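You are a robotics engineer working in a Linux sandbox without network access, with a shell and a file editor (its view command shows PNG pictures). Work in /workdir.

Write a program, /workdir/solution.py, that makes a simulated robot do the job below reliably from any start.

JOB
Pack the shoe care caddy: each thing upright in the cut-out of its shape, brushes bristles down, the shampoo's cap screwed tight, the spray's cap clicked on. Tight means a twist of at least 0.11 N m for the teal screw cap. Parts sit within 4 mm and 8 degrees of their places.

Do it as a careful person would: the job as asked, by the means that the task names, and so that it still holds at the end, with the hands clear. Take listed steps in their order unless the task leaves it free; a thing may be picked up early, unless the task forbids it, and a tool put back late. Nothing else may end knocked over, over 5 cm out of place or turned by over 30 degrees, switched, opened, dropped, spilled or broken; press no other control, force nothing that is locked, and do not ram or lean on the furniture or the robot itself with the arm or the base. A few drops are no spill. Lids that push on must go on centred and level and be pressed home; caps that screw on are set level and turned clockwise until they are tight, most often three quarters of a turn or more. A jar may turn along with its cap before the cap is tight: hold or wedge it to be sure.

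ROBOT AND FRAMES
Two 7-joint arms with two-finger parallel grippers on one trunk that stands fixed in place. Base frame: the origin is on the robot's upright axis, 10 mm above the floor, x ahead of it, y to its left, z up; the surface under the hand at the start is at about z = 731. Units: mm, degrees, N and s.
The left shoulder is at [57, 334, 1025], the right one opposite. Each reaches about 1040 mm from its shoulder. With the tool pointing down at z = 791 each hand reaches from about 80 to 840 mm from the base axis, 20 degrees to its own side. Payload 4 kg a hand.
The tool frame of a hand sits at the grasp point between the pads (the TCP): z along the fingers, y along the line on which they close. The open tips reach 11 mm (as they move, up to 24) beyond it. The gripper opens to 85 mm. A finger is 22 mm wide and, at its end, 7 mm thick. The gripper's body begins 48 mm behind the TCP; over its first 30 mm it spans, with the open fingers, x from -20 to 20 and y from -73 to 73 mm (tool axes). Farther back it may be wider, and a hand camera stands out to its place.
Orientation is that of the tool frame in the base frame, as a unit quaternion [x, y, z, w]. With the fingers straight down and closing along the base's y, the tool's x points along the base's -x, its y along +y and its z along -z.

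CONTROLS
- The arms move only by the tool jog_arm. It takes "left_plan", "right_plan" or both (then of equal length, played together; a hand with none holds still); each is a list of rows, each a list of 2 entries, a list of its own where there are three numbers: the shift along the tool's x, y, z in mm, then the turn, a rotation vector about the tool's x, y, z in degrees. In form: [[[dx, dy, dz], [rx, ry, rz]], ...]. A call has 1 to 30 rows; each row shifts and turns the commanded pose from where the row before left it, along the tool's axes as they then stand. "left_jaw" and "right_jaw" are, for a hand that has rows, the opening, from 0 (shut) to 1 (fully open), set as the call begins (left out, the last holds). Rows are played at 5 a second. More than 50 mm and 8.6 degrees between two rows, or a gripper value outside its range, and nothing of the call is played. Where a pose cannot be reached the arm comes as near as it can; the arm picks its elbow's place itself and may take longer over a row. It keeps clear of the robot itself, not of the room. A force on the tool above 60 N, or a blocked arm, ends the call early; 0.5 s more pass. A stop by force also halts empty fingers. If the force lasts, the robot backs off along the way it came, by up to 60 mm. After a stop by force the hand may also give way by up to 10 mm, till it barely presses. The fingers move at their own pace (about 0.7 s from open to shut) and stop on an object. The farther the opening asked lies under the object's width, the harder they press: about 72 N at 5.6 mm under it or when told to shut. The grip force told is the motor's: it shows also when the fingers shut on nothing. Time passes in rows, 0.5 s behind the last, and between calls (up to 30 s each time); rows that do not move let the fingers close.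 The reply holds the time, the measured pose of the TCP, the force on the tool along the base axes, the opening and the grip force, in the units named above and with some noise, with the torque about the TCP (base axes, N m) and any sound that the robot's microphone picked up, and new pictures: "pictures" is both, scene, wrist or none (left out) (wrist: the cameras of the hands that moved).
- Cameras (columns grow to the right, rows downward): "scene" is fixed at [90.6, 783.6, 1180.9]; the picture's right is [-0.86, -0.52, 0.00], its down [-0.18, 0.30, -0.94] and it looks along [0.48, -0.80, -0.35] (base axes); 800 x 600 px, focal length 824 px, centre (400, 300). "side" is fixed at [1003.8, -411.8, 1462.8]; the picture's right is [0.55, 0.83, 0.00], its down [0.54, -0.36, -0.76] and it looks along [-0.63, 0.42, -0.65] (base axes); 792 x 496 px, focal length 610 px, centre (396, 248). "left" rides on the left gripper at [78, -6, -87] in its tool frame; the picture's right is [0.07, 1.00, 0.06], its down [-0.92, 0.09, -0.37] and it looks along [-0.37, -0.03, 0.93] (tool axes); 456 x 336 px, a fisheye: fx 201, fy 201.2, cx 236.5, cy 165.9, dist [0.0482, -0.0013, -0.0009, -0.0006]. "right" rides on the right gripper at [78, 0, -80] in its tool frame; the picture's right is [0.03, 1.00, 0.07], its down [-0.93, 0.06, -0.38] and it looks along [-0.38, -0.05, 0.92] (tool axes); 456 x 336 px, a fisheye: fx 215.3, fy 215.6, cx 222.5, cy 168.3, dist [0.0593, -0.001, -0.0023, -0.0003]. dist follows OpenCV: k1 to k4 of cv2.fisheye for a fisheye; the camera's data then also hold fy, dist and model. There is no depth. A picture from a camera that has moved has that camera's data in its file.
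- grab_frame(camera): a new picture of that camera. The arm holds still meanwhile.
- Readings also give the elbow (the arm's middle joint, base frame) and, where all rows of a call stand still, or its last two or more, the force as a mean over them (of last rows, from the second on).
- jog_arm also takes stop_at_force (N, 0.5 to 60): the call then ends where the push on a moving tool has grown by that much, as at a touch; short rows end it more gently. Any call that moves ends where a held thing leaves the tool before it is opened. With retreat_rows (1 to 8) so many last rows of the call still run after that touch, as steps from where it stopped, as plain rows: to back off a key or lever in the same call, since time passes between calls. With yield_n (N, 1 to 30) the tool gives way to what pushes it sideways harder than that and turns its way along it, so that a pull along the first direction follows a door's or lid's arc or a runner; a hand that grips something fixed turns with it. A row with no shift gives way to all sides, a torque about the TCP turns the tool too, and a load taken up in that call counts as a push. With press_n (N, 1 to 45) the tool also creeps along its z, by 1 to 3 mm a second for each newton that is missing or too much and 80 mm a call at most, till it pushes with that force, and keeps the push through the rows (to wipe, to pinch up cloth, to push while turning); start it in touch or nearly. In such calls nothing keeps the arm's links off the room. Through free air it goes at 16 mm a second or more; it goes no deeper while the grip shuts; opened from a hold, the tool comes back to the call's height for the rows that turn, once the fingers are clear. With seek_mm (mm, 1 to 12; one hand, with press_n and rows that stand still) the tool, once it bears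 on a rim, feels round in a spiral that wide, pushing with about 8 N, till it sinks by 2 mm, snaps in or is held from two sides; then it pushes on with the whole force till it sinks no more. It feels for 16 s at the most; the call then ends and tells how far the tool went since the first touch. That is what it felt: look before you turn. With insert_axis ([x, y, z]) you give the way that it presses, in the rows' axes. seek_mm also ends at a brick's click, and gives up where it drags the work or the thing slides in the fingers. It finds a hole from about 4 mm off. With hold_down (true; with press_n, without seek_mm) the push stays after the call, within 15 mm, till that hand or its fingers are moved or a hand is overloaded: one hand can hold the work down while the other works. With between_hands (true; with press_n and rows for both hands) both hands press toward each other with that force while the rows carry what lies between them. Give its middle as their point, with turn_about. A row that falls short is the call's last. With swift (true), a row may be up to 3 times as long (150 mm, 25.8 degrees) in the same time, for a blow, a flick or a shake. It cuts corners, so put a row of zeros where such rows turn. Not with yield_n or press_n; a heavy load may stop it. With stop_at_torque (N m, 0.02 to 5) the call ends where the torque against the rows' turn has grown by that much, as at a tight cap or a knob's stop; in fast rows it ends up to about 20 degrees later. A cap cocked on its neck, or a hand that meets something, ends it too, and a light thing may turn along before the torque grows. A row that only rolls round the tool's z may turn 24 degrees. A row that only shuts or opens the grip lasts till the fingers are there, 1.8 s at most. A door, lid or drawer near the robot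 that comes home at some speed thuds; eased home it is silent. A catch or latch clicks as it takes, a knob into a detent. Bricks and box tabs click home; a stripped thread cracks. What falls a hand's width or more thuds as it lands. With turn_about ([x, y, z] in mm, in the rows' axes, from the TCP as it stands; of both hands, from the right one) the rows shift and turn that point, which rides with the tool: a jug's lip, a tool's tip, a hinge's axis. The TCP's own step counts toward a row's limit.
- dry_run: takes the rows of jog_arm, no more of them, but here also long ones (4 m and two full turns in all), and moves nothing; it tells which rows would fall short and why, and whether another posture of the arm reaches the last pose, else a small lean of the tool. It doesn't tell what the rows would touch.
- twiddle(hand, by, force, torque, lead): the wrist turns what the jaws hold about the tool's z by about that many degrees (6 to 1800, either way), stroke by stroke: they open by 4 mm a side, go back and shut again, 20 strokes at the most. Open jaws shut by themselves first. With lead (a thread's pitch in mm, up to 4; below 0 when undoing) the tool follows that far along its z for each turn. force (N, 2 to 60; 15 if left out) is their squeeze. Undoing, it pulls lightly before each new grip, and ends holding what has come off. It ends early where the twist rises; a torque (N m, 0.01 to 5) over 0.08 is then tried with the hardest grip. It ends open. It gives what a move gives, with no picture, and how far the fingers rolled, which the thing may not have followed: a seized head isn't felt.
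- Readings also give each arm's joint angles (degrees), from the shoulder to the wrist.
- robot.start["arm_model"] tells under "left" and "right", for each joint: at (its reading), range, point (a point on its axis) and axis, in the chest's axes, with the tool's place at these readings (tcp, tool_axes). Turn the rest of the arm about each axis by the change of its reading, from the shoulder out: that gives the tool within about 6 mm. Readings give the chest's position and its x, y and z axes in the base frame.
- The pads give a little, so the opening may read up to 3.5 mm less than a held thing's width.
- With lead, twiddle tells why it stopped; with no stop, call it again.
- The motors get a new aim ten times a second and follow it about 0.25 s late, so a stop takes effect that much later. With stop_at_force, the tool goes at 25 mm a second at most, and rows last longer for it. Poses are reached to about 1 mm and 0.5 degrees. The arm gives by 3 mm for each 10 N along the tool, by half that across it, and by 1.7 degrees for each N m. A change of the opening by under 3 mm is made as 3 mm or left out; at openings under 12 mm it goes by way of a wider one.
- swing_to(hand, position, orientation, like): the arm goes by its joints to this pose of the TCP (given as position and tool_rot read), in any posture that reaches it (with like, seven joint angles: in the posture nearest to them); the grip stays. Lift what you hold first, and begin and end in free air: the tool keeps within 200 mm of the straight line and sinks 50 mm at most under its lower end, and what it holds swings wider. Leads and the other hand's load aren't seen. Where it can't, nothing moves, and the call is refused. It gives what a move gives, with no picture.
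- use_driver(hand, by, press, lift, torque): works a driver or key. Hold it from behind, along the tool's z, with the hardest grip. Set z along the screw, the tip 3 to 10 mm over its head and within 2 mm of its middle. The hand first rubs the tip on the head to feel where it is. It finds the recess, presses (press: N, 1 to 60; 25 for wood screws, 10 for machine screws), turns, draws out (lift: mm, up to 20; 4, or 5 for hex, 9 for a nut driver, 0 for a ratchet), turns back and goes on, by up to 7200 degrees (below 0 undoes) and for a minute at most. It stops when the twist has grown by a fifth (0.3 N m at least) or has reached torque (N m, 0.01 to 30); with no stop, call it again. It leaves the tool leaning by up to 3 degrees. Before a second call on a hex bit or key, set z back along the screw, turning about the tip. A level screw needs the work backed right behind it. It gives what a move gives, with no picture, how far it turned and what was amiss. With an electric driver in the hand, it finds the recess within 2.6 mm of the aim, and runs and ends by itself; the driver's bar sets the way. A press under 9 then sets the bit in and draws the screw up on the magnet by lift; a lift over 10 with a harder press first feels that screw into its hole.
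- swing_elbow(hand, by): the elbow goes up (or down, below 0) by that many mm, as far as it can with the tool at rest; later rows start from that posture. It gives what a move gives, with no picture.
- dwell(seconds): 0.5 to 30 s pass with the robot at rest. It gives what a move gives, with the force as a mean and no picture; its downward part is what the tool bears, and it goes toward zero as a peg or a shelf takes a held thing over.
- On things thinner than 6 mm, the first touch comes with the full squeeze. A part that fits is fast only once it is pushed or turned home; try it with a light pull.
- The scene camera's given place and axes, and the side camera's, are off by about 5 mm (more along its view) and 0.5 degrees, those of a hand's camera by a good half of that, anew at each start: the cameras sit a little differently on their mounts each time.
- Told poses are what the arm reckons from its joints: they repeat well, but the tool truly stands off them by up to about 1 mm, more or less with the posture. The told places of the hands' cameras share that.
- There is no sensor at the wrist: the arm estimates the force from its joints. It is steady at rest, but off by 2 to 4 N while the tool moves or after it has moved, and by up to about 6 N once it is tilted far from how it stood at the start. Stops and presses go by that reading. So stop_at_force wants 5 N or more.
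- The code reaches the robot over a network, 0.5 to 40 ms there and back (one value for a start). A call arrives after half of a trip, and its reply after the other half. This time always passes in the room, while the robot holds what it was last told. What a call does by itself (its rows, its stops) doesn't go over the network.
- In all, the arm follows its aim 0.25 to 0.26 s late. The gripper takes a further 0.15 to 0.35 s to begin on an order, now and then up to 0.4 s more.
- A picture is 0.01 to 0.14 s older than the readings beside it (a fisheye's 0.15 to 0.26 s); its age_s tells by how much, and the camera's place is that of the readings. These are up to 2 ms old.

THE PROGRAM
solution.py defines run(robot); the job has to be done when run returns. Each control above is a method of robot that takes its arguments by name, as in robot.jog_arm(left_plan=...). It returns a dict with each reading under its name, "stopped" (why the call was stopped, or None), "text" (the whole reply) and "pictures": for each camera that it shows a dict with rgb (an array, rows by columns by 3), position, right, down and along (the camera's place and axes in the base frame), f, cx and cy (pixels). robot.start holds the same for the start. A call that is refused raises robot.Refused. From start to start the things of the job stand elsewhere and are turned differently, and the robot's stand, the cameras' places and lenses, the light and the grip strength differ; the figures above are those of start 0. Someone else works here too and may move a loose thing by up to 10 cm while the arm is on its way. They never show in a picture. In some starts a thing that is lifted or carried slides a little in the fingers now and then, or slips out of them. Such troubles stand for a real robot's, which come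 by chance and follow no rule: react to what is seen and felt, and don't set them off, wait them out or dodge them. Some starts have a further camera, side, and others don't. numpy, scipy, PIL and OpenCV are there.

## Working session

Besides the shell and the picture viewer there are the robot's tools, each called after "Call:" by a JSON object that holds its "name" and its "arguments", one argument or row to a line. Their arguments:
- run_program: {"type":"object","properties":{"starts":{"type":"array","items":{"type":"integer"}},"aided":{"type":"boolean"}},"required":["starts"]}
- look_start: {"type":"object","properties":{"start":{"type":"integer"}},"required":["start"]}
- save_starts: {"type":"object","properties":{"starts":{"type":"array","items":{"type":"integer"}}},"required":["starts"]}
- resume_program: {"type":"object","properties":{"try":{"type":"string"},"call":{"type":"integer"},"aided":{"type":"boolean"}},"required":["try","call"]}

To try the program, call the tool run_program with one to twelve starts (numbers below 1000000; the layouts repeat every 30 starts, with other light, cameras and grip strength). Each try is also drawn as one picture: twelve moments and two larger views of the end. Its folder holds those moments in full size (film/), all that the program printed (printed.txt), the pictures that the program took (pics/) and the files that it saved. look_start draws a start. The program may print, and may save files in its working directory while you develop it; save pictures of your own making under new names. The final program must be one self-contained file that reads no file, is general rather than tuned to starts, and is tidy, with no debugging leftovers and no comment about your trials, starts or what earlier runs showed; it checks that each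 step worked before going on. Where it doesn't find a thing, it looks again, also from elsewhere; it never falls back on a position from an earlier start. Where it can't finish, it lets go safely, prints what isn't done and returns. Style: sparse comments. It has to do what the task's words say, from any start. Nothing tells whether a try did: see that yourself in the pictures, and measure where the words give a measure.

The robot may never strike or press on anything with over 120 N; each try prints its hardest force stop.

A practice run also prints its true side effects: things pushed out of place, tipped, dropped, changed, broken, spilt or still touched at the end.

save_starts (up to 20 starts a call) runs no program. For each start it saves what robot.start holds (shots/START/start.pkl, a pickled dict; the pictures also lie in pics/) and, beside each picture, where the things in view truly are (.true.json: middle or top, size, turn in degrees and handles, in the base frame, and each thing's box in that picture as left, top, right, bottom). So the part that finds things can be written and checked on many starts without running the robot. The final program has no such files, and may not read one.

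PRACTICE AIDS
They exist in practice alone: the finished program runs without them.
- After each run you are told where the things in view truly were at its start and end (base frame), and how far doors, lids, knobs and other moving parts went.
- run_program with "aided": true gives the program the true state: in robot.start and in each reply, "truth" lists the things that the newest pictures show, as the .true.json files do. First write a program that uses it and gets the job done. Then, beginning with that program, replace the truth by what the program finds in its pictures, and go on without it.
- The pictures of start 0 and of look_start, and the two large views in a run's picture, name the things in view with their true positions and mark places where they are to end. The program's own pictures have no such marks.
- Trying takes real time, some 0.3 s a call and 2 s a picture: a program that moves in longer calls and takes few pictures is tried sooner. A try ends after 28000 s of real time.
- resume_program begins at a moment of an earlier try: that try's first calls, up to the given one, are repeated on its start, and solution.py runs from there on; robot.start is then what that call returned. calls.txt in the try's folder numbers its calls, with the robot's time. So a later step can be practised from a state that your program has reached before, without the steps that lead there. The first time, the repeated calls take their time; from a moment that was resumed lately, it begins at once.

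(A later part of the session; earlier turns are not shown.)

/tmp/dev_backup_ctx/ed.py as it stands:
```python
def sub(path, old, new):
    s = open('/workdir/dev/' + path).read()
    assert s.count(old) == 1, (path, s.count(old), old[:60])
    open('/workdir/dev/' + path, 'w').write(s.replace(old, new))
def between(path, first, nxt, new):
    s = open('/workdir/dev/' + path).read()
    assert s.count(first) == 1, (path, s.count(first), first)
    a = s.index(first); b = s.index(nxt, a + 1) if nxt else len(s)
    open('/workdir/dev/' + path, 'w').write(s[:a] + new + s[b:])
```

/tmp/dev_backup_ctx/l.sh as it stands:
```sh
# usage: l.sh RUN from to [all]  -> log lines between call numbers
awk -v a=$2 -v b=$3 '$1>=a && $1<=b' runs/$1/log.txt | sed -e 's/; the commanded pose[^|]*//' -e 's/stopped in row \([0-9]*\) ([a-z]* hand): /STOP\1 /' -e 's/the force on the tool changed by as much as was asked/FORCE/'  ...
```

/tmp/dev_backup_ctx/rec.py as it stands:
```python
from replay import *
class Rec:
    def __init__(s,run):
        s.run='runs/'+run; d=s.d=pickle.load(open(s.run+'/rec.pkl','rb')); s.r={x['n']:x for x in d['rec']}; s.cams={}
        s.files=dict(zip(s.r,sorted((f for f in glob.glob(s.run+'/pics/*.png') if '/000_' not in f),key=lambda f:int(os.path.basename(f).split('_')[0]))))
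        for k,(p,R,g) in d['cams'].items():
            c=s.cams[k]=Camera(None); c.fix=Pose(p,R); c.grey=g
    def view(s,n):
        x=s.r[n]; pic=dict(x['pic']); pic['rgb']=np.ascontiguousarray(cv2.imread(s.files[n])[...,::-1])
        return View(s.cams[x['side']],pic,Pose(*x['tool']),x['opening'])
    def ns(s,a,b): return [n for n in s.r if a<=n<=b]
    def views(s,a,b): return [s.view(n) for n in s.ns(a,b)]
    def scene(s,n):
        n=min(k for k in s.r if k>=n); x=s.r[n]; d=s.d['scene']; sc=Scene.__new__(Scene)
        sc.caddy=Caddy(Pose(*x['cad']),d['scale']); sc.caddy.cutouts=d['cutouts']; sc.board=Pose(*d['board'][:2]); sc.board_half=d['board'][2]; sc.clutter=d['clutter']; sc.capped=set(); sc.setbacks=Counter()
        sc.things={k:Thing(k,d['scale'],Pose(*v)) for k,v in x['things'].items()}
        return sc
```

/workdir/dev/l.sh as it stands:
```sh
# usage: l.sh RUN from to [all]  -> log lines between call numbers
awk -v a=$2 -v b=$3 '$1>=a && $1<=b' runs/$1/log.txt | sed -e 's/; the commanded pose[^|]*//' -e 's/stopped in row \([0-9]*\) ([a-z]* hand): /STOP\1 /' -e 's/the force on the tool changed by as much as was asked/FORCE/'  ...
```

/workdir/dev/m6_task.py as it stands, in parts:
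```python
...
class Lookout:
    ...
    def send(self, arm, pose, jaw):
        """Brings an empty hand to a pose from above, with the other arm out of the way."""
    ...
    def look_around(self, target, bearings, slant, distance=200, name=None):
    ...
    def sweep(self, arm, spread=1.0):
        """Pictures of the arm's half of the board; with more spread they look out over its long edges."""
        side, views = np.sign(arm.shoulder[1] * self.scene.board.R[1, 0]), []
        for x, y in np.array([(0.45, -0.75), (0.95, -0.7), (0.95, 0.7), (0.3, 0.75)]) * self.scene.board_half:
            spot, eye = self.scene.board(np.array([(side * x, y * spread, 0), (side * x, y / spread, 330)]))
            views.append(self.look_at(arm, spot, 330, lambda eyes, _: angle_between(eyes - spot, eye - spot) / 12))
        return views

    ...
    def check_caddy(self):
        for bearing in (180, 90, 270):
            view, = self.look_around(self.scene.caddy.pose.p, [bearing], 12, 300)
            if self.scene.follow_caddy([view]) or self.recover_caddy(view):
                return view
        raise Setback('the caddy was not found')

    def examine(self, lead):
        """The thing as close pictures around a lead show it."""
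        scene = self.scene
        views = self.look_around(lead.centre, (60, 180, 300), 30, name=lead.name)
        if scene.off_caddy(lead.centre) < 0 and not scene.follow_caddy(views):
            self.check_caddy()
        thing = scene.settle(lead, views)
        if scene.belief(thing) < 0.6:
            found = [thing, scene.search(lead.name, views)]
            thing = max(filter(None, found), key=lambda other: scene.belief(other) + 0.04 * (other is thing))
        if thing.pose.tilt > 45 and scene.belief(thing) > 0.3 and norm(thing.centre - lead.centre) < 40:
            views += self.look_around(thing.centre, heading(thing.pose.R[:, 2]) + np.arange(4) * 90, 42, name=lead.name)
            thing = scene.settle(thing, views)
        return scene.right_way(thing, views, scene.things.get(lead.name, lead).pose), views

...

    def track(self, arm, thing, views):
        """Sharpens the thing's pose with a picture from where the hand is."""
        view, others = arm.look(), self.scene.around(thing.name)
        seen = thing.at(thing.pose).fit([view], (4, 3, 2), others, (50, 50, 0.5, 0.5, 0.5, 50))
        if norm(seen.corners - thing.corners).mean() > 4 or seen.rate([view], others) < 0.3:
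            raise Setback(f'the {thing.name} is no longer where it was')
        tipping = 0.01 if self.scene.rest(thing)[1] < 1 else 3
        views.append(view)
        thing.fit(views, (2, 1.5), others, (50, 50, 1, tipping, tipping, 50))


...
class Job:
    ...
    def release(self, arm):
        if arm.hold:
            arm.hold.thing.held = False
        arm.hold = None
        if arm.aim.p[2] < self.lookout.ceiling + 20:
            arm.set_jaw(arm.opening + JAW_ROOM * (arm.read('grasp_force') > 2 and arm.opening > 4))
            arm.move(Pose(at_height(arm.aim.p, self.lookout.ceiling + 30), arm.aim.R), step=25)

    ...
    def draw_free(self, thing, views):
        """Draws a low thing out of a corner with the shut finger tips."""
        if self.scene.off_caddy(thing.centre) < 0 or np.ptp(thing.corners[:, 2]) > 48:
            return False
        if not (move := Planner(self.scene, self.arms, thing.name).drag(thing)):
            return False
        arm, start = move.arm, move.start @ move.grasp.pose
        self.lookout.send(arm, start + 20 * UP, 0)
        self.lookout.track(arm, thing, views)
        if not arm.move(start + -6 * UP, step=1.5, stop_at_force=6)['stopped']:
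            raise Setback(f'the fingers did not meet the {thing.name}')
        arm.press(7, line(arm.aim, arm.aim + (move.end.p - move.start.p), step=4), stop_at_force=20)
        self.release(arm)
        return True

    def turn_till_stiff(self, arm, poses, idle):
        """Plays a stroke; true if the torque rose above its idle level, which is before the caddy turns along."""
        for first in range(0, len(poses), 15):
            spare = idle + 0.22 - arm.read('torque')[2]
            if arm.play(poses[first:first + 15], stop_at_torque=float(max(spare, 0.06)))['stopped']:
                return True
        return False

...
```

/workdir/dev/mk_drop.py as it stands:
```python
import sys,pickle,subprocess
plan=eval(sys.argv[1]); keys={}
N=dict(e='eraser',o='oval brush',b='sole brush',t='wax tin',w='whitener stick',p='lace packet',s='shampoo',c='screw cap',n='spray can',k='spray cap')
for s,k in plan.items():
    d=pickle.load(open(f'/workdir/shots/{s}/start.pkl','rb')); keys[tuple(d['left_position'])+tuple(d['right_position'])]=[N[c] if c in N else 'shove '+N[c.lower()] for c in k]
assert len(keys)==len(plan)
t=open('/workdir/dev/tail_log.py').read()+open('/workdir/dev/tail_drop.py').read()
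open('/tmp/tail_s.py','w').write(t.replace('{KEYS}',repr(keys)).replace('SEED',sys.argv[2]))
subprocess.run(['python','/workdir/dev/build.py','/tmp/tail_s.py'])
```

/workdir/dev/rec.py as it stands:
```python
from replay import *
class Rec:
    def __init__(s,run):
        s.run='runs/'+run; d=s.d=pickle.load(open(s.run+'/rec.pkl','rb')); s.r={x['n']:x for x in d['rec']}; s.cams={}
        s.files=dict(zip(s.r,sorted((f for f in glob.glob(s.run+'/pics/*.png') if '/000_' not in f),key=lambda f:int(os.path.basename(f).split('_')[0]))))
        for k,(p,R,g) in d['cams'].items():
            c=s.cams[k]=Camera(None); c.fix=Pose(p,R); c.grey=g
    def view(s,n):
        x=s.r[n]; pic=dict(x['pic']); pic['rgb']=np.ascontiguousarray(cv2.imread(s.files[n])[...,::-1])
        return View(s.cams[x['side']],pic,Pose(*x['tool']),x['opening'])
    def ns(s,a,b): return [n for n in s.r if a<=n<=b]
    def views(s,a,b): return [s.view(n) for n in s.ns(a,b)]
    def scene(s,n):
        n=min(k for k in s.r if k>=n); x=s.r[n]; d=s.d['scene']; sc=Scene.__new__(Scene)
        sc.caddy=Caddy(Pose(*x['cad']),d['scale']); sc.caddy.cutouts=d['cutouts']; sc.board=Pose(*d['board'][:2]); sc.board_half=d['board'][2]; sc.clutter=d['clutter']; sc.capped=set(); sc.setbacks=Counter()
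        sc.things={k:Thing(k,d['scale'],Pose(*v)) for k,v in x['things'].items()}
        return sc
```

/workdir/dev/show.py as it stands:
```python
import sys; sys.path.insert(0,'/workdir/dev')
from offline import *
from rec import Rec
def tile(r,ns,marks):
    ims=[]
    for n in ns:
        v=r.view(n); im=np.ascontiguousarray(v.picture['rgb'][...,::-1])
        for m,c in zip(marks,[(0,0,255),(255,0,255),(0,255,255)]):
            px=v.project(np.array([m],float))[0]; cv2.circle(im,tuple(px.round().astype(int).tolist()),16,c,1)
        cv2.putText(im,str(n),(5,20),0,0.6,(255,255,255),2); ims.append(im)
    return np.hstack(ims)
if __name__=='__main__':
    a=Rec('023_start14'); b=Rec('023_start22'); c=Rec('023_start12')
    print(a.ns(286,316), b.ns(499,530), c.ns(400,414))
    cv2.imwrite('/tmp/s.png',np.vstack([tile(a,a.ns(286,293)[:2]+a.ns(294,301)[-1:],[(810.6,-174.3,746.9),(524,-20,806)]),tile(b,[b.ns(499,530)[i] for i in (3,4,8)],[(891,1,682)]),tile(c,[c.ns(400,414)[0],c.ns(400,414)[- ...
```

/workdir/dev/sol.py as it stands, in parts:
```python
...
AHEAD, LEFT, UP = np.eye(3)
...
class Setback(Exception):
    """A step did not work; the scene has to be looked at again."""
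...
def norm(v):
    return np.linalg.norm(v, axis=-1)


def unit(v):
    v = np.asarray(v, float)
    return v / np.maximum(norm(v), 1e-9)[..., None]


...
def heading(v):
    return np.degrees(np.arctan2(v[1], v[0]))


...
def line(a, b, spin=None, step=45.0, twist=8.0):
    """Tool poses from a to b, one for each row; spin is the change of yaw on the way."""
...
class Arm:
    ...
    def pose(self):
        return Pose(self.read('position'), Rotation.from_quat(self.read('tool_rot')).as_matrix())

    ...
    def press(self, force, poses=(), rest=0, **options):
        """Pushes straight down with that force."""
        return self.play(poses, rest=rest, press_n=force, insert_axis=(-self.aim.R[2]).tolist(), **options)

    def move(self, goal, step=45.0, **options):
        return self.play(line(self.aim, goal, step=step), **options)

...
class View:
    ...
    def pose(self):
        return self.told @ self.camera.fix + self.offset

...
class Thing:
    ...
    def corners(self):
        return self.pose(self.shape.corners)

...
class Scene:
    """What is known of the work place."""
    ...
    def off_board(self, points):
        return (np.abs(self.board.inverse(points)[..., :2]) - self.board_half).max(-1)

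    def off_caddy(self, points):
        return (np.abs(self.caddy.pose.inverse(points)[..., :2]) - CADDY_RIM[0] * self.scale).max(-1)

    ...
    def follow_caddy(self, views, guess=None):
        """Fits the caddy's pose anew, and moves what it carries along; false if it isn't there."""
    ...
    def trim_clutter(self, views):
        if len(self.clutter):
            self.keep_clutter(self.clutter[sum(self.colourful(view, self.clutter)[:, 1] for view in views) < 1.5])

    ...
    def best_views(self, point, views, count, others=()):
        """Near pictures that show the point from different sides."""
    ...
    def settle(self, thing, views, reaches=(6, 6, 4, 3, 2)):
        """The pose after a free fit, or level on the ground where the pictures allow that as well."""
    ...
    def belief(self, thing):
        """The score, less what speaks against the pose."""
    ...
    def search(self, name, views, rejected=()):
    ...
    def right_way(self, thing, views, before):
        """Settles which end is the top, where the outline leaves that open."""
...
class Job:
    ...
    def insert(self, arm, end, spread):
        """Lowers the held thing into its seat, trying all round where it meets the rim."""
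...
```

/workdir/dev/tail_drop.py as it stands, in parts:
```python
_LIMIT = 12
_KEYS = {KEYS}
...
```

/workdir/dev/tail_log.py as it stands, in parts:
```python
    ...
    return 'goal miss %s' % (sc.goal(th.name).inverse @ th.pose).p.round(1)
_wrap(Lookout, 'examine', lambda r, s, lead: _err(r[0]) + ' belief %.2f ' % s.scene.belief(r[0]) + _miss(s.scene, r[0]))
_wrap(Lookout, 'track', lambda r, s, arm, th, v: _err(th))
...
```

```bash
cd /workdir; export OMP_NUM_THREADS=1 OPENBLAS_NUM_THREADS=1; grep -A9 "> draw_free" runs/024_start22/log.txt | grep -v "look\|swing" | sed 's/| q.*//' | cut -c1-200 | head -34; sh dev/l.sh 024_start6 510 580 | grep -v refit | cut -c1-170; cat > /tmp/g.py <<'EOF'
import sys; sys.path.insert(0,'/workdir/dev')
from show import *
r=Rec('024_start6'); T=np.array([829,-7,763.]); ns=r.ns(515,600); V={r.view(n):n for n in ns}; b=[V[v] for v in Scene.best_views(None,T,list(V),3)]
import re
q=Rec('024_start22'); k=[int(l.split()[0]) for l in open('runs/024_start22/log.txt') if '< track spray can' in l and int(l.split()[0])>450]
cv2.imwrite('/tmp/s.png',np.vstack([tile(r,b,[T]),tile(q,[k[0],k[1],k[-1]],[])]))
EOF
python /tmp/g.py
```

```text
 573 1143.9 > draw_free spray can
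 575 1183.0 .   jog_a r 30 {'right_jaw': 0.0} [ 813.2 -131.3  840. ] yaw -79.4 [  1. -26.] F [ 0.5 -1.2  0.3] T [0.03 0.11 0.05] w 0.0 44.0 
 576 1185.0 .   jog_a r 7 {'right_jaw': 0.0} [848.8 -95.7 739.9] yaw -60.1 [ -0. -30.] F [ 0.2 -1.2 -0.7] T [0.14 0.06 0.15] w 0.0 43.9 
 577 1185.0 < track spray can at [ 861.9 -108.8  681.7] tilt 90 sc 0.53 | err [-1.1 -0.8 -0.3] tilt 90 yaw 0.0
 578 1189.8 !   jog_a r 18 {'stop_at_force': 6} [849.  -94.5 719.1] yaw -60.2 [ -0. -30.] F [ 0.2 -1.6  0.9] T [0.18 0.11 0.22] w 0.0 43.6 stopped in row 18 (right hand): the force on the tool changed
 579 1193.3 .   jog_a r 15 {'press_n': 7, 'stop_at_force': 20} [820.9 -45.2 688. ] yaw -60.4 [ -0. -31.] F [ 1.4 -4.   6. ] T [ 0.19 -0.07  0.1 ] w 0.0 43.7 
 580 1194.2 .   jog_a r 2 {'right_jaw': 0.0} [820.9 -45.  688. ] yaw -60.4 [ -0. -31.] F [ 1.2 -4.   6. ] T [ 0.2  -0.09  0.1 ] w 0.0 43.5 
 581 1196.1 .   jog_a r 7 {} [818.5 -43.5 833.8] yaw -60.3 [ -0. -30.] F [ 0.8 -2.   0.6] T [0.35 0.13 0.24] w 0.0 44.1 
--
 713 1486.4 > draw_free spray can
 715 1525.3 .   jog_a r 30 {'right_jaw': 0.0} [ 778.3 -168.   840.1] yaw -76.5 [  2. -22.] F [-0.1 -2.3  0.7] T [ 0.32 -0.06  0.1 ] w 0.0 60.1 
 716 1528.1 .   jog_a r 11 {'right_jaw': 0.0} [852.2 -95.4 740.8] yaw -29.9 [  0. -30.] F [-0.2 -1.4  0.6] T [ 0.09 -0.03  0.14] w 0.0 59.9 
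 717 1528.1 < track spray can at [865.5 -99.4 682. ] tilt 90 sc 0.50 | err [-1.5 -0.4 -0. ] tilt 90 yaw 0.0
 718 1532.3 .   jog_a r 18 {'stop_at_force': 6} [853.8 -94.4 720.8] yaw -29.7 [ -0. -30.] F [-1.7 -1.5  5.1] T [0.19 0.03 0.25] w 0.0 60.5 
 718 1532.3 ! SETBACK the fingers did not meet the spray can
 719 1533.3 .   jog_a r 2 {'right_jaw': 0.0} [853.8 -94.4 720.8] yaw -29.7 [ -0. -30.] F [-1.8 -1.6  5.1] T [0.19 0.03 0.25] w 0.0 59.8 
 720 1534.9 .   jog_a r 5 {} [852.6 -94.9 835.3] yaw -29.9 [ -0. -30.] F [-0.8 -1.1  0.2] T [ 0.03 -0.05  0.24] w 0.0 60.2 
--
 852 1825.1 > draw_free spray can
 853 1859.2 .   jog_a r 14 {'right_jaw': 0.0} [855.3 -96.8 741.1] yaw 120.0 [ -0. -30.] F [ 0.4 -1.7 -1.3] T [ 0.17 -0.02  0.3 ] w 0.0 60.3 
 854 1859.2 < track spray can at [ 867.  -100.1  681.2] tilt 90 sc 0.49 | err [-1.  -0.1 -0.8] tilt 90 yaw 0.0
 855 1863.8 !   jog_a r 18 {'stop_at_force': 6} [855.6 -95.8 721.4] yaw 120.0 [ -0. -30.] F [ 1.1 -1.6  1.5] T [0.01 0.29 0.31] w 0.0 59.2 stopped in row 18 (right hand): the force on the tool changed
 856 1867.3 .   jog_a r 15 {'press_n': 7, 'stop_at_force': 20} [826.4 -45.6 688.1] yaw 119.7 [ -0. -31.] F [ 1.3 -4.   4.2] T [ 0.22 -0.1   0.17] w 0.0 59.0 
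 857 1868.2 .   jog_a r 2 {'right_jaw': 0.0} [826.4 -45.6 688.1] yaw 119.7 [ -0. -31.] F [ 1.2 -3.9  4.1] T [ 0.2  -0.14  0.21] w 0.0 59.8 
 858 1870.2 .   jog_a r 7 {} [826.1 -44.2 836.3] yaw 120.0 [ -0. -30.] F [ 1.3 -0.6 -1.6] T [0.09 0.11 0.28] w 0.0 59.6 
 858 1870.2 < draw_free (None, True)
 858 1870.2 > advance === spray can
--
 990 2155.3 > draw_free spray can
 992 2194.3 .   jog_a r 30 {'right_jaw': 0.0} [ 783.1 -154.3  840.9] yaw -76.3 [  2. -22.] F [-0.2 -1.6  0.4] T [ 0.21 -0.08  0.16] w 0.0 56.2 
 993 2197.2 .   jog_a r 11 {'right_jaw': 0.0} [858.9 -77.  742.3] yaw -30.1 [  0. -30.] F [ 0.3 -2.5 -0.2] T [0.44 0.19 0.18] w 0.0 55.7 
 994 2197.2 < track spray can at [872.3 -90.3 681.4] tilt 90 sc 0.48 | err [-0.7 -0.3 -0.6] tilt 90 yaw 0.0
 995 2201.6 .   jog_a r 19 {'stop_at_force': 6} [858.5 -77.7 719.1] yaw -30.1 [  0. -30.] F [-1.6 -1.   3.7] T [ 0.2  -0.08  0.37] w 0.0 56.2 
 995 2201.6 ! SETBACK the fingers did not meet the spray can
 514 1011.1 ! SETBACK the spray cap slipped out of the fingers
 514 1011.1 > advance === spray cap
 520 1023.6 < examine spray cap at [444.5 458.7 774.1] tilt 0 sc 0.47 | err [-384.5 465.7 11.1] tilt 90 yaw 0.0 belief 0.47 
 527 1044.7 < examine spray cap at [579. 116.2 801.3] tilt 90 sc 0.64 | err [-250. 123.2 38.3] tilt 90 yaw 0.0 belief 0.43 goal miss [ 64.7 24.2 -59.5]
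 533 1059.3 < examine spray cap at [599. -6.8 794.4] tilt 40 sc 0.42 | err [-230. 0.2 31.4] tilt 90 yaw 0.0 belief 0.42 goal miss [ 47. -97.3 -78. ]
 540 1080.2 < examine spray cap at [828.7 -8.2 762.8] tilt 90 sc 0.74 | err [-0.3 -1.2 -0.2] tilt 90 yaw 0.0 belief 0.61 
 546 1098.1 < examine spray cap at [677.5 76.6 797.7] tilt 87 sc 0.50 | err [-151.5 83.6 34.7] tilt 90 yaw 0.0 belief 0.46 goal miss [139.6 -25.4 -64. ]
 546 1098.1 ! SETBACK the spray cap was not found
 546 1098.1 > advance === spray cap
 552 1113.1 < examine spray cap at [451.1 459.8 772.5] tilt 81 sc 0.51 | err [-377.9 466.8 9.5] tilt 90 yaw 0.0 belief 0.47 
 559 1135.5 < examine spray cap at [576. 139.2 807.3] tilt 39 sc 0.55 | err [-253. 146.2 44.3] tilt 90 yaw 0.0 belief 0.37 goal miss [ 52.6 50.7 -65.2]
 565 1152.4 < examine spray cap at [593.4 -2.5 793.7] tilt 39 sc 0.36 | err [-235.6 4.5 30.7] tilt 90 yaw 0.0 belief 0.36 goal miss [ 45.4 -93. -78.7]
 572 1172.4 < examine spray cap at [829.1 -8.4 762.8] tilt 90 sc 0.76 | err [ 0.1 -1.4 -0.2] tilt 90 yaw 0.0 belief 0.64 
 578 1189.9 < examine spray cap at [674.4 72.6 807.5] tilt 42 sc 0.40 | err [-154.6 79.6 44.5] tilt 90 yaw 0.0 belief 0.40 goal miss [145.8 -41.7 -64.3]
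 578 1189.9 ! SETBACK the spray cap was not found
 578 1189.9 > advance === spray cap
```

View /tmp/s.png

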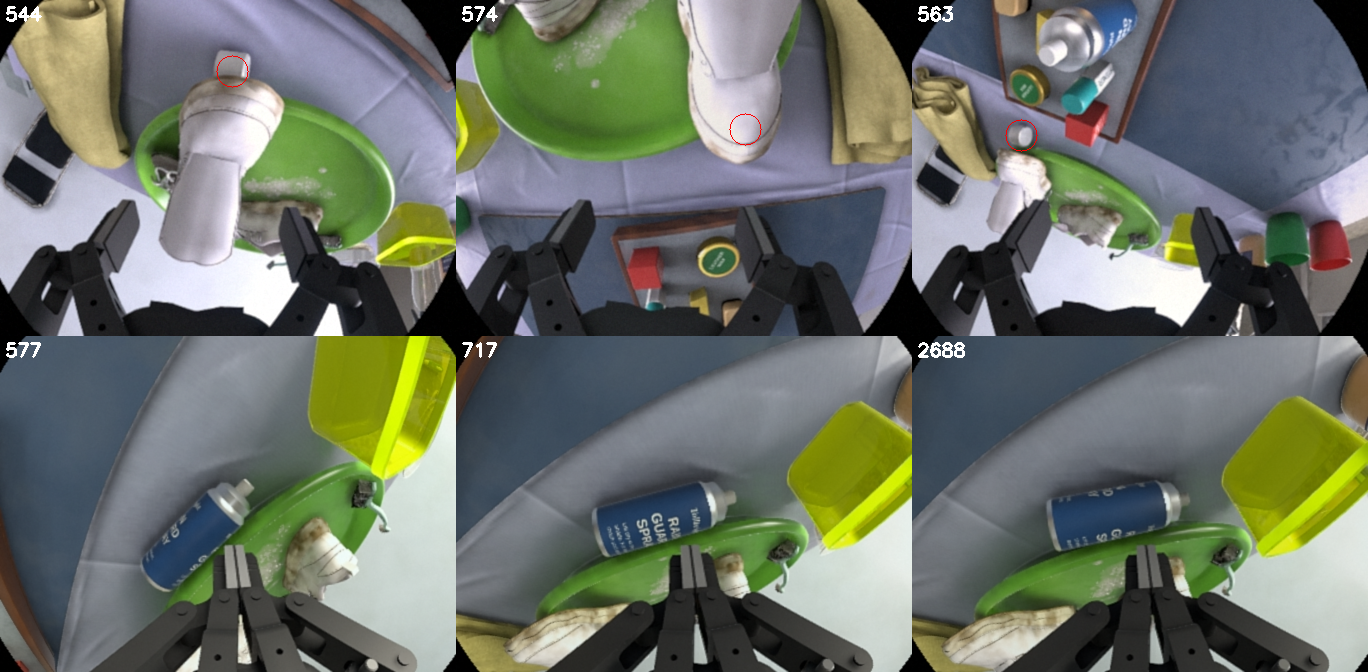

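```bash
cd /workdir/dev; export OMP_NUM_THREADS=1 OPENBLAS_NUM_THREADS=1; python - <<'EOF'
from ed import *
between('m6_task.py','    def examine(self, lead):','    def track(','''    def examine(self, lead, rejected):
        """The thing as close pictures around a lead show it, the pictures, and a better lead if they show one."""
        scene = self.scene
        views = self.look_around(lead.centre, (60, 180, 300), 30, name=lead.name)
        if scene.off_caddy(lead.centre) < 0 and not scene.follow_caddy(views):
            self.check_caddy()
        thing = scene.settle(lead, views)
        rival = scene.search(lead.name, views, rejected) if scene.belief(thing) < 0.6 else None
        if rival and scene.belief(rival) < max(scene.belief(thing) + 0.04, 0.3):
            rival = None
        if rival and norm(rival.centre - lead.centre) < 40:
            thing, rival = rival, None
        if thing.pose.tilt > 45 and scene.belief(thing) > 0.3:
            views += self.look_around(thing.centre, heading(thing.pose.R[:, 2]) + np.arange(4) * 90, 42, name=lead.name)
            thing = scene.settle(thing, views)
        return scene.right_way(thing, views, scene.things.get(lead.name, lead).pose), views, rival

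    def locate(self, name):
        """Where the thing is now, and the pictures that show it; looks all over if it has gone."""
        scene, examined = self.scene, {}
        lead = scene.things.get(name)
        for spread in (1.0, 1.0, 2.0, 1.4, 2.0):
            if lead is None:
                views = [*self.sweep(self.arms[0], spread), self.check_caddy(), *self.sweep(self.arms[1], spread)]
                if (lead := scene.search(name, views, examined)) is None:
                    continue
            thing, views, lead = self.examine(lead, examined)
            examined[thing] = views
            if scene.belief(thing) > 0.45 and not lead:
                break
        thing = max(examined, key=scene.belief, default=None)
        if thing is None or scene.belief(thing) < 0.33:
            raise Setback(f'the {name} was not found')
        scene.things[name] = thing
        if scene.off_board(thing.corners).max() > 0:
            scene.trim_clutter(examined[thing])
        return thing, examined[thing]

''')
between('m6_task.py','''        arm, start = move.arm, move.start @ move.grasp.pose
''','    def turn_till_stiff(','''        arm, start, way = move.arm, move.start @ move.grasp.pose, move.end.p - move.start.p
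        if not thing.kind.symmetry and abs(thing.pose.tilt - 90) < 20:
            # What rolls keeps up with only half of the stroke, which is therefore short and begins behind its top.
            way = unit(way) * 0.75 * np.ptp(thing.corners[:, 2])
            start += -way / 4
        self.lookout.send(arm, start + 20 * UP, 0)
        self.lookout.track(arm, thing, views)
        if not arm.move(start + -11 * UP, step=1.5, stop_at_force=6)['stopped']:
            raise Setback(f'the fingers did not meet the {thing.name}')
        arm.press(7, line(arm.aim, arm.aim + way, step=4), stop_at_force=20)
        self.release(arm)
        return True

''')
sub('tail_log.py',"lambda r, s, lead: _err","lambda r, s, lead, _: _err")
EOF
cd ..; sed -i 's/^_LIMIT = 12/_LIMIT = 9; PATIENCE = 3000/' dev/tail_drop.py; python dev/mk_drop.py "{22:'tn',12:'n',6:'cwk',17:'nk',19:'nk',23:'nk',26:'ck',25:'eob'}" 1
```

```text
solution.py 2214 lines
```

Call:
{"name": "run_program", "arguments": {
  "starts": [22,12,6,17,19,23,26,25],
  "aided": true
}}

```text
start 22: the program ran to its end; ended at 1452 s after 724 calls; force stops 0; side effects: none; picture: runs/025_start22/film.png
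truly, at the start (base frame, mm): shoe care caddy middle [652.0, -199.0, 688.0], turned -82.0 degrees; shoe shampoo bottle middle [649.0, 88.0, 721.0], turned -27.0 degrees; rain guard spray can middle [707.0, -402.0, 728.0], turned -113.0 degrees; whitener stick middle [655.0, -8.0, 711.0], turned 108.0 degrees; red lace packet middle [580.0, -554.0, 701.0], turned 62.0 degrees; long sole brush middle [603.0, -431.0, 691.0], turned -24.0 degrees; oval soft brush middle [746.0, 103.0, 691.0], turned -73.0 degrees; yellow suede eraser middle [462.0, -160.0, 690.0], turned -93.0 degrees; leather wax tin middle [465.0, -103.0, 689.0], turned 151.0 degrees; teal screw cap middle [779.0, -9.0, 683.0], turned -179.0 degrees; white spray cap middle [454.0, -326.0, 689.0], turned -97.0 degrees; dish soap flip lid middle [894.0, 192.0, 913.0], turned to 88.0 degrees (shut 0.0, open 150.0); green brush pot middle [793.0, 217.0, 705.0], turned 84.0 degrees; care kit work board middle [611.0, -206.0, 669.0], turned -96.0 degrees; red brush pot middle [786.0, 311.0, 705.0], turned 84.0 degrees
truly, at the end (base frame, mm): shoe care caddy middle [652.0, -199.0, 688.0], turned -82.0 degrees; shoe shampoo bottle middle [688.0, -108.0, 732.0], turned -85.0 degrees; rain guard spray can middle [709.0, -232.0, 811.0], turned -74.0 degrees; whitener stick middle [704.0, -230.0, 722.0], turned 97.0 degrees; red lace packet middle [711.0, -284.0, 712.0], turned 98.0 degrees; long sole brush middle [596.0, -150.0, 702.0], turned -83.0 degrees; oval soft brush middle [643.0, -128.0, 702.0], turned -82.0 degrees; yellow suede eraser middle [649.0, -212.0, 702.0], turned -82.0 degrees; leather wax tin middle [627.0, -288.0, 700.0], turned 18.0 degrees; teal screw cap middle [688.0, -108.0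, 776.0], turned -174.0 degrees; white spray cap middle [454.0, -326.0, 689.0], turned -97.0 degrees; care kit work board middle [611.0, -206.0, 669.0], turned -96.0 degrees
truly, parts that move: dish soap flip lid turns from 0 (shut) to 150 (open) degrees: 88 at the start, 88 to 88 on the way, 88 at the end; white left trainer tongue turns from 0 (shut) to 150 (open) degrees: 45.9 at the start, 45.9 to 45.9 on the way, 45.9 at the end
calls 724 t 1452 real 1362 cpu 146 | 171! wax tin slipped | twist 0.02 | twist -0.02 | twist 0.19 | 425! spray can slipped | 500! spray can was not found | 601! spray can was not found | 724! spray can was not found |                   ^^^^^^^^^^^^^^^^^^^^^^^^^^^^^^^^^^^^^^^
RuntimeError: too many setbacks

start 12: the program ran to its end; ended at 2979 s after 1419 calls; force stops 0; side effects: none; picture: runs/025_start12/film.png
truly, at the start (base frame, mm): shoe care caddy middle [684.0, -152.0, 792.0], turned -88.0 degrees; shoe shampoo bottle middle [473.0, -177.0, 830.0], turned -17.0 degrees; rain guard spray can middle [664.0, -544.0, 838.0], turned -28.0 degrees; whitener stick middle [792.0, 89.0, 818.0], turned 71.0 degrees; red lace packet middle [767.0, -444.0, 807.0], turned -109.0 degrees; long sole brush middle [615.0, -366.0, 796.0], turned -155.0 degrees; oval soft brush middle [605.0, 182.0, 796.0], turned -34.0 degrees; yellow suede eraser middle [436.0, -380.0, 795.0], turned 48.0 degrees; leather wax tin middle [603.0, 97.0, 793.0], turned 178.0 degrees; teal screw cap middle [451.0, 119.0, 787.0], turned 77.0 degrees; white spray cap middle [510.0, -443.0, 793.0], turned 4.0 degrees; care kit work board middle [617.0, -141.0, 771.0], turned -92.0 degrees
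truly, at the end (base frame, mm): shoe care caddy middle [685.0, -154.0, 792.0], turned -88.0 degrees; shoe shampoo bottle middle [736.0, -56.0, 842.0], turned -91.0 degrees; rain guard spray can middle [877.0, -197.0, 786.0], turned -153.0 degrees; whitener stick middle [740.0, -196.0, 831.0], turned 92.0 degrees; red lace packet middle [743.0, -256.0, 819.0], turned 2.0 degrees; long sole brush middle [627.0, -92.0, 809.0], turned -88.0 degrees; oval soft brush middle [682.0, -71.0, 809.0], turned -88.0 degrees; yellow suede eraser middle [681.0, -168.0, 808.0], turned -88.0 degrees; leather wax tin middle [648.0, -251.0, 806.0], turned -165.0 degrees; teal screw cap middle [736.0, -56.0, 892.0], turned -45.0 degrees; white spray cap middle [510.0, -443.0, 793.0], turned 4.0 degrees; white left trainer tongue middle [1015.0, -194.0, 903.0], turned to 45.7 degrees (shut 0.0, open 150.0); white left trainer middle [1052.0, -203.0, 842.0], turned -178.0 degrees; care kit work board middle [617.0, -141.0, 771.0], turned -92.0 degrees; green wash tray middle [1150.0, -95.0, 787.0], turned 88.0 degrees; olive towel middle [1039.0, -492.0, 807.0], its own corners [[859.0, -574.0, 797.0], [848.0, -419.0, 778.0], [873.0, -423.0, 807.0], [854.0, -574.0, 808.0]], 16% lying open
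truly, parts that move: white left trainer tongue turns from 0 (shut) to 150 (open) degrees: 45.9 at the start, 45.7 to 45.9 on the way, 45.7 at the end; dish soap flip lid turns from 0 (shut) to 150 (open) degrees: 88 at the start, 88 to 88 on the way, 88 at the end
calls 1419 t 2979 real 2611 cpu 311 | 62! eraser slipped | twist 0.00 | twist 0.01 | twist 0.00 | twist 0.31 | 401! spray can slipped | 508! spray can is no longer where it was | 639! spray can is no longer where it was | 774! fingers met something on their way to sp | 908! fingers met something on their way to sp | 1044! fingers met something on their way to sp | 1179! fingers met something on their way to sp | 1301! fingers met something on their way to sp | 1419! spray can slipped |                   ^^^^^^^^^^^^^^^^^^^^^^^^^^^^^^^^^^^^^^^
RuntimeError: too many setbacks

start 6: the program ran to its end; ended at 1371 s after 685 calls; force stops 0; side effects: none; picture: runs/025_start6/film.png
truly, at the start (base frame, mm): shoe care caddy middle [562.0, 41.0, 768.0], turned 11.0 degrees; shoe shampoo bottle middle [640.0, 408.0, 805.0], turned -74.0 degrees; rain guard spray can middle [706.0, -190.0, 813.0], turned -38.0 degrees; whitener stick middle [677.0, 244.0, 794.0], turned 52.0 degrees; red lace packet middle [592.0, -390.0, 759.0], turned -90.0 degrees; long sole brush middle [679.0, -267.0, 772.0], turned -30.0 degrees; oval soft brush middle [347.0, 309.0, 772.0], turned 14.0 degrees; yellow suede eraser middle [404.0, -255.0, 771.0], turned -160.0 degrees; leather wax tin middle [412.0, -184.0, 770.0], turned -96.0 degrees; teal screw cap middle [497.0, 406.0, 763.0], turned 108.0 degrees; white spray cap middle [369.0, -56.0, 769.0], turned 34.0 degrees; green brush pot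 middle [657.0, 556.0, 788.0], turned 86.0 degrees; care kit work board middle [530.0, 56.0, 748.0], turned -84.0 degrees; dish soap bottle middle [776.0, 599.0, 877.0], turned -176.0 degrees; red brush pot middle [595.0, 662.0, 788.0], turned 96.0 degrees; yellow soap tub middle [838.0, 450.0, 786.0], turned 125.0 degrees
truly, at the end (base frame, mm): shoe care caddy middle [562.0, 40.0, 768.0], turned 11.0 degrees; shoe shampoo bottle middle [458.0, 74.0, 818.0], turned 9.0 degrees; rain guard spray can middle [534.0, 89.0, 825.0], turned -12.0 degrees; whitener stick middle [594.0, 101.0, 806.0], turned 71.0 degrees; red lace packet middle [652.0, 113.0, 795.0], turned -169.0 degrees; long sole brush middle [513.0, -27.0, 785.0], turned 11.0 degrees; oval soft brush middle [483.0, 24.0, 785.0], turned 11.0 degrees; yellow suede eraser middle [577.0, 40.0, 784.0], turned 11.0 degrees; leather wax tin middle [662.0, 21.0, 782.0], turned -102.0 degrees; teal screw cap middle [458.0, 74.0, 866.0], turned 102.0 degrees; white spray cap middle [534.0, 89.0, 876.0], turned -91.0 degrees; red brush pot middle [595.0, 662.0, 788.0], turned 96.0 degrees; green brush pot middle [657.0, 556.0, 788.0], turned 86.0 degrees; dish soap bottle middle [776.0, 599.0, 877.0], turned -176.0 degrees
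truly, parts that move: white left trainer tongue turns from 0 (shut) to 150 (open) degrees: 45.8 at the start, 45.8 to 45.8 on the way, 45.8 at the end; dish soap flip lid turns from 0 (shut) to 150 (open) degrees: 88 at the start, 88 to 88 on the way, 88 at the end
calls 685 t 1371 real 1284 cpu 74 |  brush gap 12 | 162! wax tin is no longer where it was | 225! whitener stick slipped | 406! screw cap slipped | twist 0.00 | twist 0.44 | 546! spray cap slipped | press home | heard: snap | The caddy is packed and both caps are on.

start 17: the program ran to its end; ended at 1138 s after 577 calls; force stops 0; side effects: none; picture: runs/025_start17/film.png
truly, at the start (base frame, mm): shoe care caddy middle [685.0, 20.0, 772.0], turned 178.0 degrees; shoe shampoo bottle middle [697.0, 232.0, 809.0], turned -15.0 degrees; rain guard spray can middle [746.0, -326.0, 817.0], turned 28.0 degrees; whitener stick middle [743.0, 196.0, 798.0], turned -19.0 degrees; red lace packet middle [489.0, -403.0, 787.0], turned 6.0 degrees; long sole brush middle [615.0, -382.0, 776.0], turned 42.0 degrees; oval soft brush middle [703.0, 331.0, 776.0], turned -116.0 degrees; yellow suede eraser middle [488.0, -190.0, 775.0], turned -90.0 degrees; leather wax tin middle [437.0, 25.0, 773.0], turned -158.0 degrees; teal screw cap middle [606.0, 284.0, 767.0], turned 93.0 degrees; white spray cap middle [422.0, -149.0, 773.0], turned -68.0 degrees; care kit work board middle [596.0, -8.0, 751.0], turned -91.0 degrees; red brush pot middle [736.0, 591.0, 787.0], turned 89.0 degrees
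truly, at the end (base frame, mm): shoe care caddy middle [684.0, 19.0, 772.0], turned 177.0 degrees; shoe shampoo bottle middle [778.0, -39.0, 822.0], turned -5.0 degrees; rain guard spray can middle [701.0, -36.0, 830.0], turned 126.0 degrees; whitener stick middle [639.0, -33.0, 810.0], turned -62.0 degrees; red lace packet middle [578.0, -31.0, 799.0], turned -93.0 degrees; long sole brush middle [749.0, 72.0, 789.0], turned -2.0 degrees; oval soft brush middle [765.0, 15.0, 789.0], turned 177.0 degrees; yellow suede eraser middle [670.0, 23.0, 788.0], turned 177.0 degrees; leather wax tin middle [591.0, 62.0, 786.0], turned -159.0 degrees; teal screw cap middle [778.0, -39.0, 871.0], turned 42.0 degrees; white spray cap middle [701.0, -36.0, 880.0], turned -15.0 degrees; green brush pot middle [734.0, 475.0, 787.0], turned 119.0 degrees; red brush pot middle [736.0, 591.0, 787.0], turned 89.0 degrees; dish soap flip lid middle [867.0, 473.0, 1025.0], turned to 88.0 degrees (shut 0.0, open 150.0)
truly, parts that move: dish soap flip lid turns from 0 (shut) to 150 (open) degrees: 88 at the start, 88 to 88 on the way, 88 at the end; white left trainer tongue turns from 0 (shut) to 150 (open) degrees: 45.8 at the start, 45.8 to 45.8 on the way, 45.8 at the end
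calls 577 t 1138 real 1095 cpu 54 | packet gap 13 | twist 0.01 | twist -0.01 | twist 0.00 | twist 0.05 | twist 0.62 | 411! spray can slipped | 481! spray cap slipped | press home | heard: snap | The caddy is packed and both caps are on.

start 19: the program ran to its end; ended at 2170 s after 1052 calls; force stops 0; side effects: none; picture: runs/025_start19/film.png
truly, at the start (base frame, mm): shoe care caddy middle [581.0, -143.0, 728.0], turned 22.0 degrees; shoe shampoo bottle middle [370.0, 104.0, 763.0], turned 147.0 degrees; rain guard spray can middle [457.0, -573.0, 722.0], turned -177.0 degrees; whitener stick middle [712.0, 151.0, 715.0], turned 87.0 degrees; red lace packet middle [468.0, -413.0, 742.0], turned -59.0 degrees; long sole brush middle [632.0, -390.0, 732.0], turned -96.0 degrees; oval soft brush middle [502.0, 227.0, 732.0], turned -14.0 degrees; yellow suede eraser middle [405.0, -411.0, 731.0], turned -179.0 degrees; leather wax tin middle [320.0, -35.0, 727.0], turned 0.0 degrees; teal screw cap middle [347.0, -132.0, 724.0], turned -178.0 degrees; white spray cap middle [676.0, -269.0, 729.0], turned -133.0 degrees; care kit work board middle [501.0, -106.0, 709.0], turned -87.0 degrees; dish soap flip lid middle [753.0, 371.0, 959.0], turned to 88.0 degrees (shut 0.0, open 150.0)
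truly, at the end (base frame, mm): shoe care caddy middle [579.0, -145.0, 728.0], turned 21.0 degrees; shoe shampoo bottle middle [478.0, -130.0, 775.0], turned -162.0 degrees; rain guard spray can middle [545.0, -104.0, 782.0], turned -13.0 degrees; whitener stick middle [600.0, -83.0, 764.0], turned 141.0 degrees; red lace packet middle [653.0, -64.0, 754.0], turned 21.0 degrees; long sole brush middle [544.0, -216.0, 744.0], turned 21.0 degrees; oval soft brush middle [509.0, -172.0, 744.0], turned 21.0 degrees; yellow suede eraser middle [593.0, -144.0, 743.0], turned 21.0 degrees; leather wax tin middle [676.0, -148.0, 741.0], turned 123.0 degrees; teal screw cap middle [478.0, -130.0, 821.0], turned -169.0 degrees; white spray cap middle [545.0, -104.0, 830.0], turned 53.0 degrees; red brush pot middle [577.0, 449.0, 742.0], turned 115.0 degrees; green brush pot middle [660.0, 372.0, 742.0], turned 120.0 degrees
truly, parts that move: dish soap flip lid turns from 0 (shut) to 150 (open) degrees: 88 at the start, 88 to 88 on the way, 88 at the end; white left trainer tongue turns from 0 (shut) to 150 (open) degrees: 45.9 at the start, 45.9 to 45.9 on the way, 45.9 at the end; water sprayer trigger turns from 0 (shut) to 24 (open) degrees: -0 at the start, -0 to -0 on the way, -0 at the end
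calls 1052 t 2170 real 1976 cpu 185 | 180! oval brush slipped | hampoo gap 14*2 | twist -0.10 | twist 0.07 | twist 0.28 | 561! spray can is no longer where it was | 619! spray can slipped | 788! spray can slipped | 929! spray cap slipped | right hand out of reach, approached as f | press home | heard: snap | The caddy is packed and both caps are on.

start 23: the program ran to its end; ended at 1831 s after 961 calls; force stops 0; side effects: none; picture: runs/025_start23/film.png
truly, at the start (base frame, mm): shoe care caddy middle [676.0, -27.0, 725.0], turned -88.0 degrees; shoe shampoo bottle middle [683.0, 287.0, 760.0], turned 53.0 degrees; rain guard spray can middle [582.0, -265.0, 767.0], turned -35.0 degrees; whitener stick middle [782.0, 160.0, 749.0], turned -178.0 degrees; red lace packet middle [612.0, -444.0, 716.0], turned 149.0 degrees; long sole brush middle [528.0, -205.0, 729.0], turned -119.0 degrees; oval soft brush middle [557.0, 176.0, 729.0], turned 51.0 degrees; yellow suede eraser middle [549.0, -358.0, 728.0], turned -140.0 degrees; leather wax tin middle [633.0, 169.0, 726.0], turned -129.0 degrees; teal screw cap middle [689.0, 354.0, 720.0], turned 177.0 degrees; white spray cap middle [474.0, -147.0, 726.0], turned -123.0 degrees; care kit work board middle [633.0, -15.0, 705.0], turned -94.0 degrees
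truly, at the end (base frame, mm): shoe care caddy middle [675.0, -26.0, 725.0], turned -89.0 degrees; shoe shampoo bottle middle [724.0, 64.0, 772.0], turned -92.0 degrees; rain guard spray can middle [726.0, -8.0, 779.0], turned 137.0 degrees; whitener stick middle [727.0, -66.0, 761.0], turned 151.0 degrees; red lace packet middle [728.0, -123.0, 750.0], turned -179.0 degrees; long sole brush middle [622.0, 31.0, 740.0], turned 91.0 degrees; oval soft brush middle [674.0, 50.0, 740.0], turned 91.0 degrees; yellow suede eraser middle [671.0, -40.0, 739.0], turned -89.0 degrees; leather wax tin middle [641.0, -117.0, 738.0], turned -127.0 degrees; teal screw cap middle [724.0, 64.0, 817.0], turned 121.0 degrees; white spray cap middle [726.0, -8.0, 826.0], turned -13.0 degrees; red brush pot middle [792.0, 539.0, 740.0], turned 86.0 degrees
truly, parts that move: white left trainer tongue turns from 0 (shut) to 150 (open) degrees: 45.9 at the start, 45.9 to 45.9 on the way, 45.9 at the end; dish soap flip lid turns from 0 (shut) to 150 (open) degrees: 88 at the start, 88 to 88 on the way, 88 at the end
calls 961 t 1831 real 1689 cpu 129 |  brush gap 11 | slid  brush 3 | slid  stick 2 | twist 0.02 | twist 0.08 | twist 0.03 | twist 0.01 | twist 0.08 | twist 0.89 | 424! spray can slipped | ay can gap -9 | ay can gap 5 | ay can gap 10*14 | ay can gap 11 | ay can gap 10*2 | ay can gap 11 | 770! spray can did not go into its place | 828! spray cap slipped | recover caddy False | 862! spray cap could not be brought over its  | press home | heard: snap | The caddy is packed and both caps are on.

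start 26: the program ran to its end; ended at 1252 s after 636 calls; force stops 0; side effects: none; picture: runs/025_start26/film.png
truly, at the start (base frame, mm): shoe care caddy middle [606.0, -1.0, 783.0], turned -80.0 degrees; shoe shampoo bottle middle [474.0, -16.0, 820.0], turned -85.0 degrees; rain guard spray can middle [605.0, -323.0, 828.0], turned 26.0 degrees; whitener stick middle [709.0, 174.0, 809.0], turned 17.0 degrees; red lace packet middle [582.0, -415.0, 797.0], turned 29.0 degrees; long sole brush middle [474.0, -383.0, 787.0], turned -57.0 degrees; oval soft brush middle [722.0, 363.0, 787.0], turned 57.0 degrees; yellow suede eraser middle [357.0, 105.0, 778.0], turned 164.0 degrees; leather wax tin middle [489.0, 332.0, 784.0], turned 114.0 degrees; teal screw cap middle [417.0, 214.0, 777.0], turned 145.0 degrees; white spray cap middle [397.0, -254.0, 784.0], turned -66.0 degrees; care kit work board middle [555.0, -10.0, 762.0], turned -91.0 degrees; green brush pot middle [695.0, 481.0, 799.0], turned 66.0 degrees; dish soap flip lid middle [808.0, 503.0, 1037.0], turned to 88.0 degrees (shut 0.0, open 150.0); red brush pot middle [634.0, 589.0, 799.0], turned 92.0 degrees
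truly, at the end (base frame, mm): shoe care caddy middle [603.0, 1.0, 783.0], turned -81.0 degrees; shoe shampoo bottle middle [642.0, 105.0, 833.0], turned -84.0 degrees; rain guard spray can middle [655.0, 28.0, 841.0], turned 83.0 degrees; whitener stick middle [665.0, -34.0, 822.0], turned 39.0 degrees; red lace packet middle [673.0, -94.0, 810.0], turned 9.0 degrees; long sole brush middle [537.0, 55.0, 799.0], turned -81.0 degrees; oval soft brush middle [591.0, 83.0, 799.0], turned 99.0 degrees; yellow suede eraser middle [601.0, -15.0, 798.0], turned -81.0 degrees; leather wax tin middle [579.0, -101.0, 796.0], turned 108.0 degrees; teal screw cap middle [642.0, 105.0, 883.0], turned 111.0 degrees; white spray cap middle [655.0, 28.0, 892.0], turned -72.0 degrees; red brush pot middle [634.0, 589.0, 799.0], turned 92.0 degrees; green brush pot middle [695.0, 481.0, 799.0], turned 66.0 degrees; dish soap flip lid middle [808.0, 503.0, 1037.0], turned to 88.0 degrees (shut 0.0, open 150.0); dish soap bottle middle [830.0, 496.0, 886.0], turned 162.0 degrees
truly, parts that move: dish soap flip lid turns from 0 (shut) to 150 (open) degrees: 88 at the start, 88 to 88 on the way, 88 at the end; white left trainer tongue turns from 0 (shut) to 150 (open) degrees: 45.9 at the start, 45.9 to 45.9 on the way, 45.9 at the end
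calls 636 t 1252 real 1151 cpu 73 | slid eraser 2 | eraser gap 18*5 | eraser gap 17*2 | eraser gap 3 | slid  stick 2 | 325! screw cap slipped | make_room screw cap | twist 0.15 | twist 0.78 | 538! spray cap slipped | press home | heard: snap | The caddy is packed and both caps are on.

start 25: the program ran to its end; ended at 1178 s after 602 calls; force stops 0; side effects: none; picture: runs/025_start25/film.png
truly, at the start (base frame, mm): shoe care caddy middle [616.0, -112.0, 709.0], turned 69.0 degrees; shoe shampoo bottle middle [534.0, 236.0, 744.0], turned -155.0 degrees; rain guard spray can middle [550.0, -455.0, 751.0], turned -95.0 degrees; whitener stick middle [679.0, 178.0, 733.0], turned -127.0 degrees; red lace packet middle [361.0, -420.0, 722.0], turned -132.0 degrees; long sole brush middle [375.0, -236.0, 713.0], turned -51.0 degrees; oval soft brush middle [472.0, 146.0, 713.0], turned -133.0 degrees; yellow suede eraser middle [362.0, -339.0, 712.0], turned 127.0 degrees; leather wax tin middle [601.0, 177.0, 710.0], turned -156.0 degrees; teal screw cap middle [593.0, 79.0, 704.0], turned 77.0 degrees; white spray cap middle [452.0, -465.0, 710.0], turned -75.0 degrees; dish soap flip lid middle [793.0, 354.0, 956.0], turned to 88.0 degrees (shut 0.0, open 150.0); green brush pot middle [651.0, 329.0, 723.0], turned 110.0 degrees; care kit work board middle [509.0, -107.0, 690.0], turned -95.0 degrees; dish soap bottle middle [813.0, 362.0, 810.0], turned -158.0 degrees; white left trainer tongue middle [849.0, -189.0, 819.0], turned to 45.9 degrees (shut 0.0, open 150.0)
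truly, at the end (base frame, mm): shoe care caddy middle [618.0, -112.0, 709.0], turned 68.0 degrees; shoe shampoo bottle middle [538.0, -175.0, 755.0], turned -115.0 degrees; rain guard spray can middle [565.0, -109.0, 762.0], turned -148.0 degrees; whitener stick middle [586.0, -55.0, 745.0], turned -112.0 degrees; red lace packet middle [608.0, -4.0, 734.0], turned -112.0 degrees; long sole brush middle [644.0, -185.0, 724.0], turned -112.0 degrees; oval soft brush middle [589.0, -182.0, 724.0], turned -112.0 degrees; yellow suede eraser middle [627.0, -101.0, 723.0], turned 68.0 degrees; leather wax tin middle [685.0, -44.0, 722.0], turned 92.0 degrees; teal screw cap middle [538.0, -175.0, 801.0], turned 67.0 degrees; white spray cap middle [565.0, -109.0, 809.0], turned -81.0 degrees; red brush pot middle [682.0, 436.0, 723.0], turned 85.0 degrees; green brush pot middle [651.0, 329.0, 723.0], turned 110.0 degrees; dish soap flip lid middle [793.0, 354.0, 956.0], turned to 88.0 degrees (shut 0.0, open 150.0); dish soap bottle middle [813.0, 362.0, 810.0], turned -158.0 degrees
truly, parts that move: dish soap flip lid turns from 0 (shut) to 150 (open) degrees: 88 at the start, 88 to 88 on the way, 88 at the end; white left trainer tongue turns from 0 (shut) to 150 (open) degrees: 45.9 at the start, 45.9 to 45.9 on the way, 45.9 at the end
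calls 602 t 1178 real 1120 cpu 63 | 68! eraser slipped | 126! oval brush slipped | 179! sole brush slipped | fish_out sole brush | slid  brush 2 |  brush gap 4 | pass_over sole brush | twist 0.00 | twist 0.02 | twist 0.01 | twist 0.03 | twist 0.09 | twist 0.80 | press home | heard: snap | The caddy is packed and both caps are on.
```

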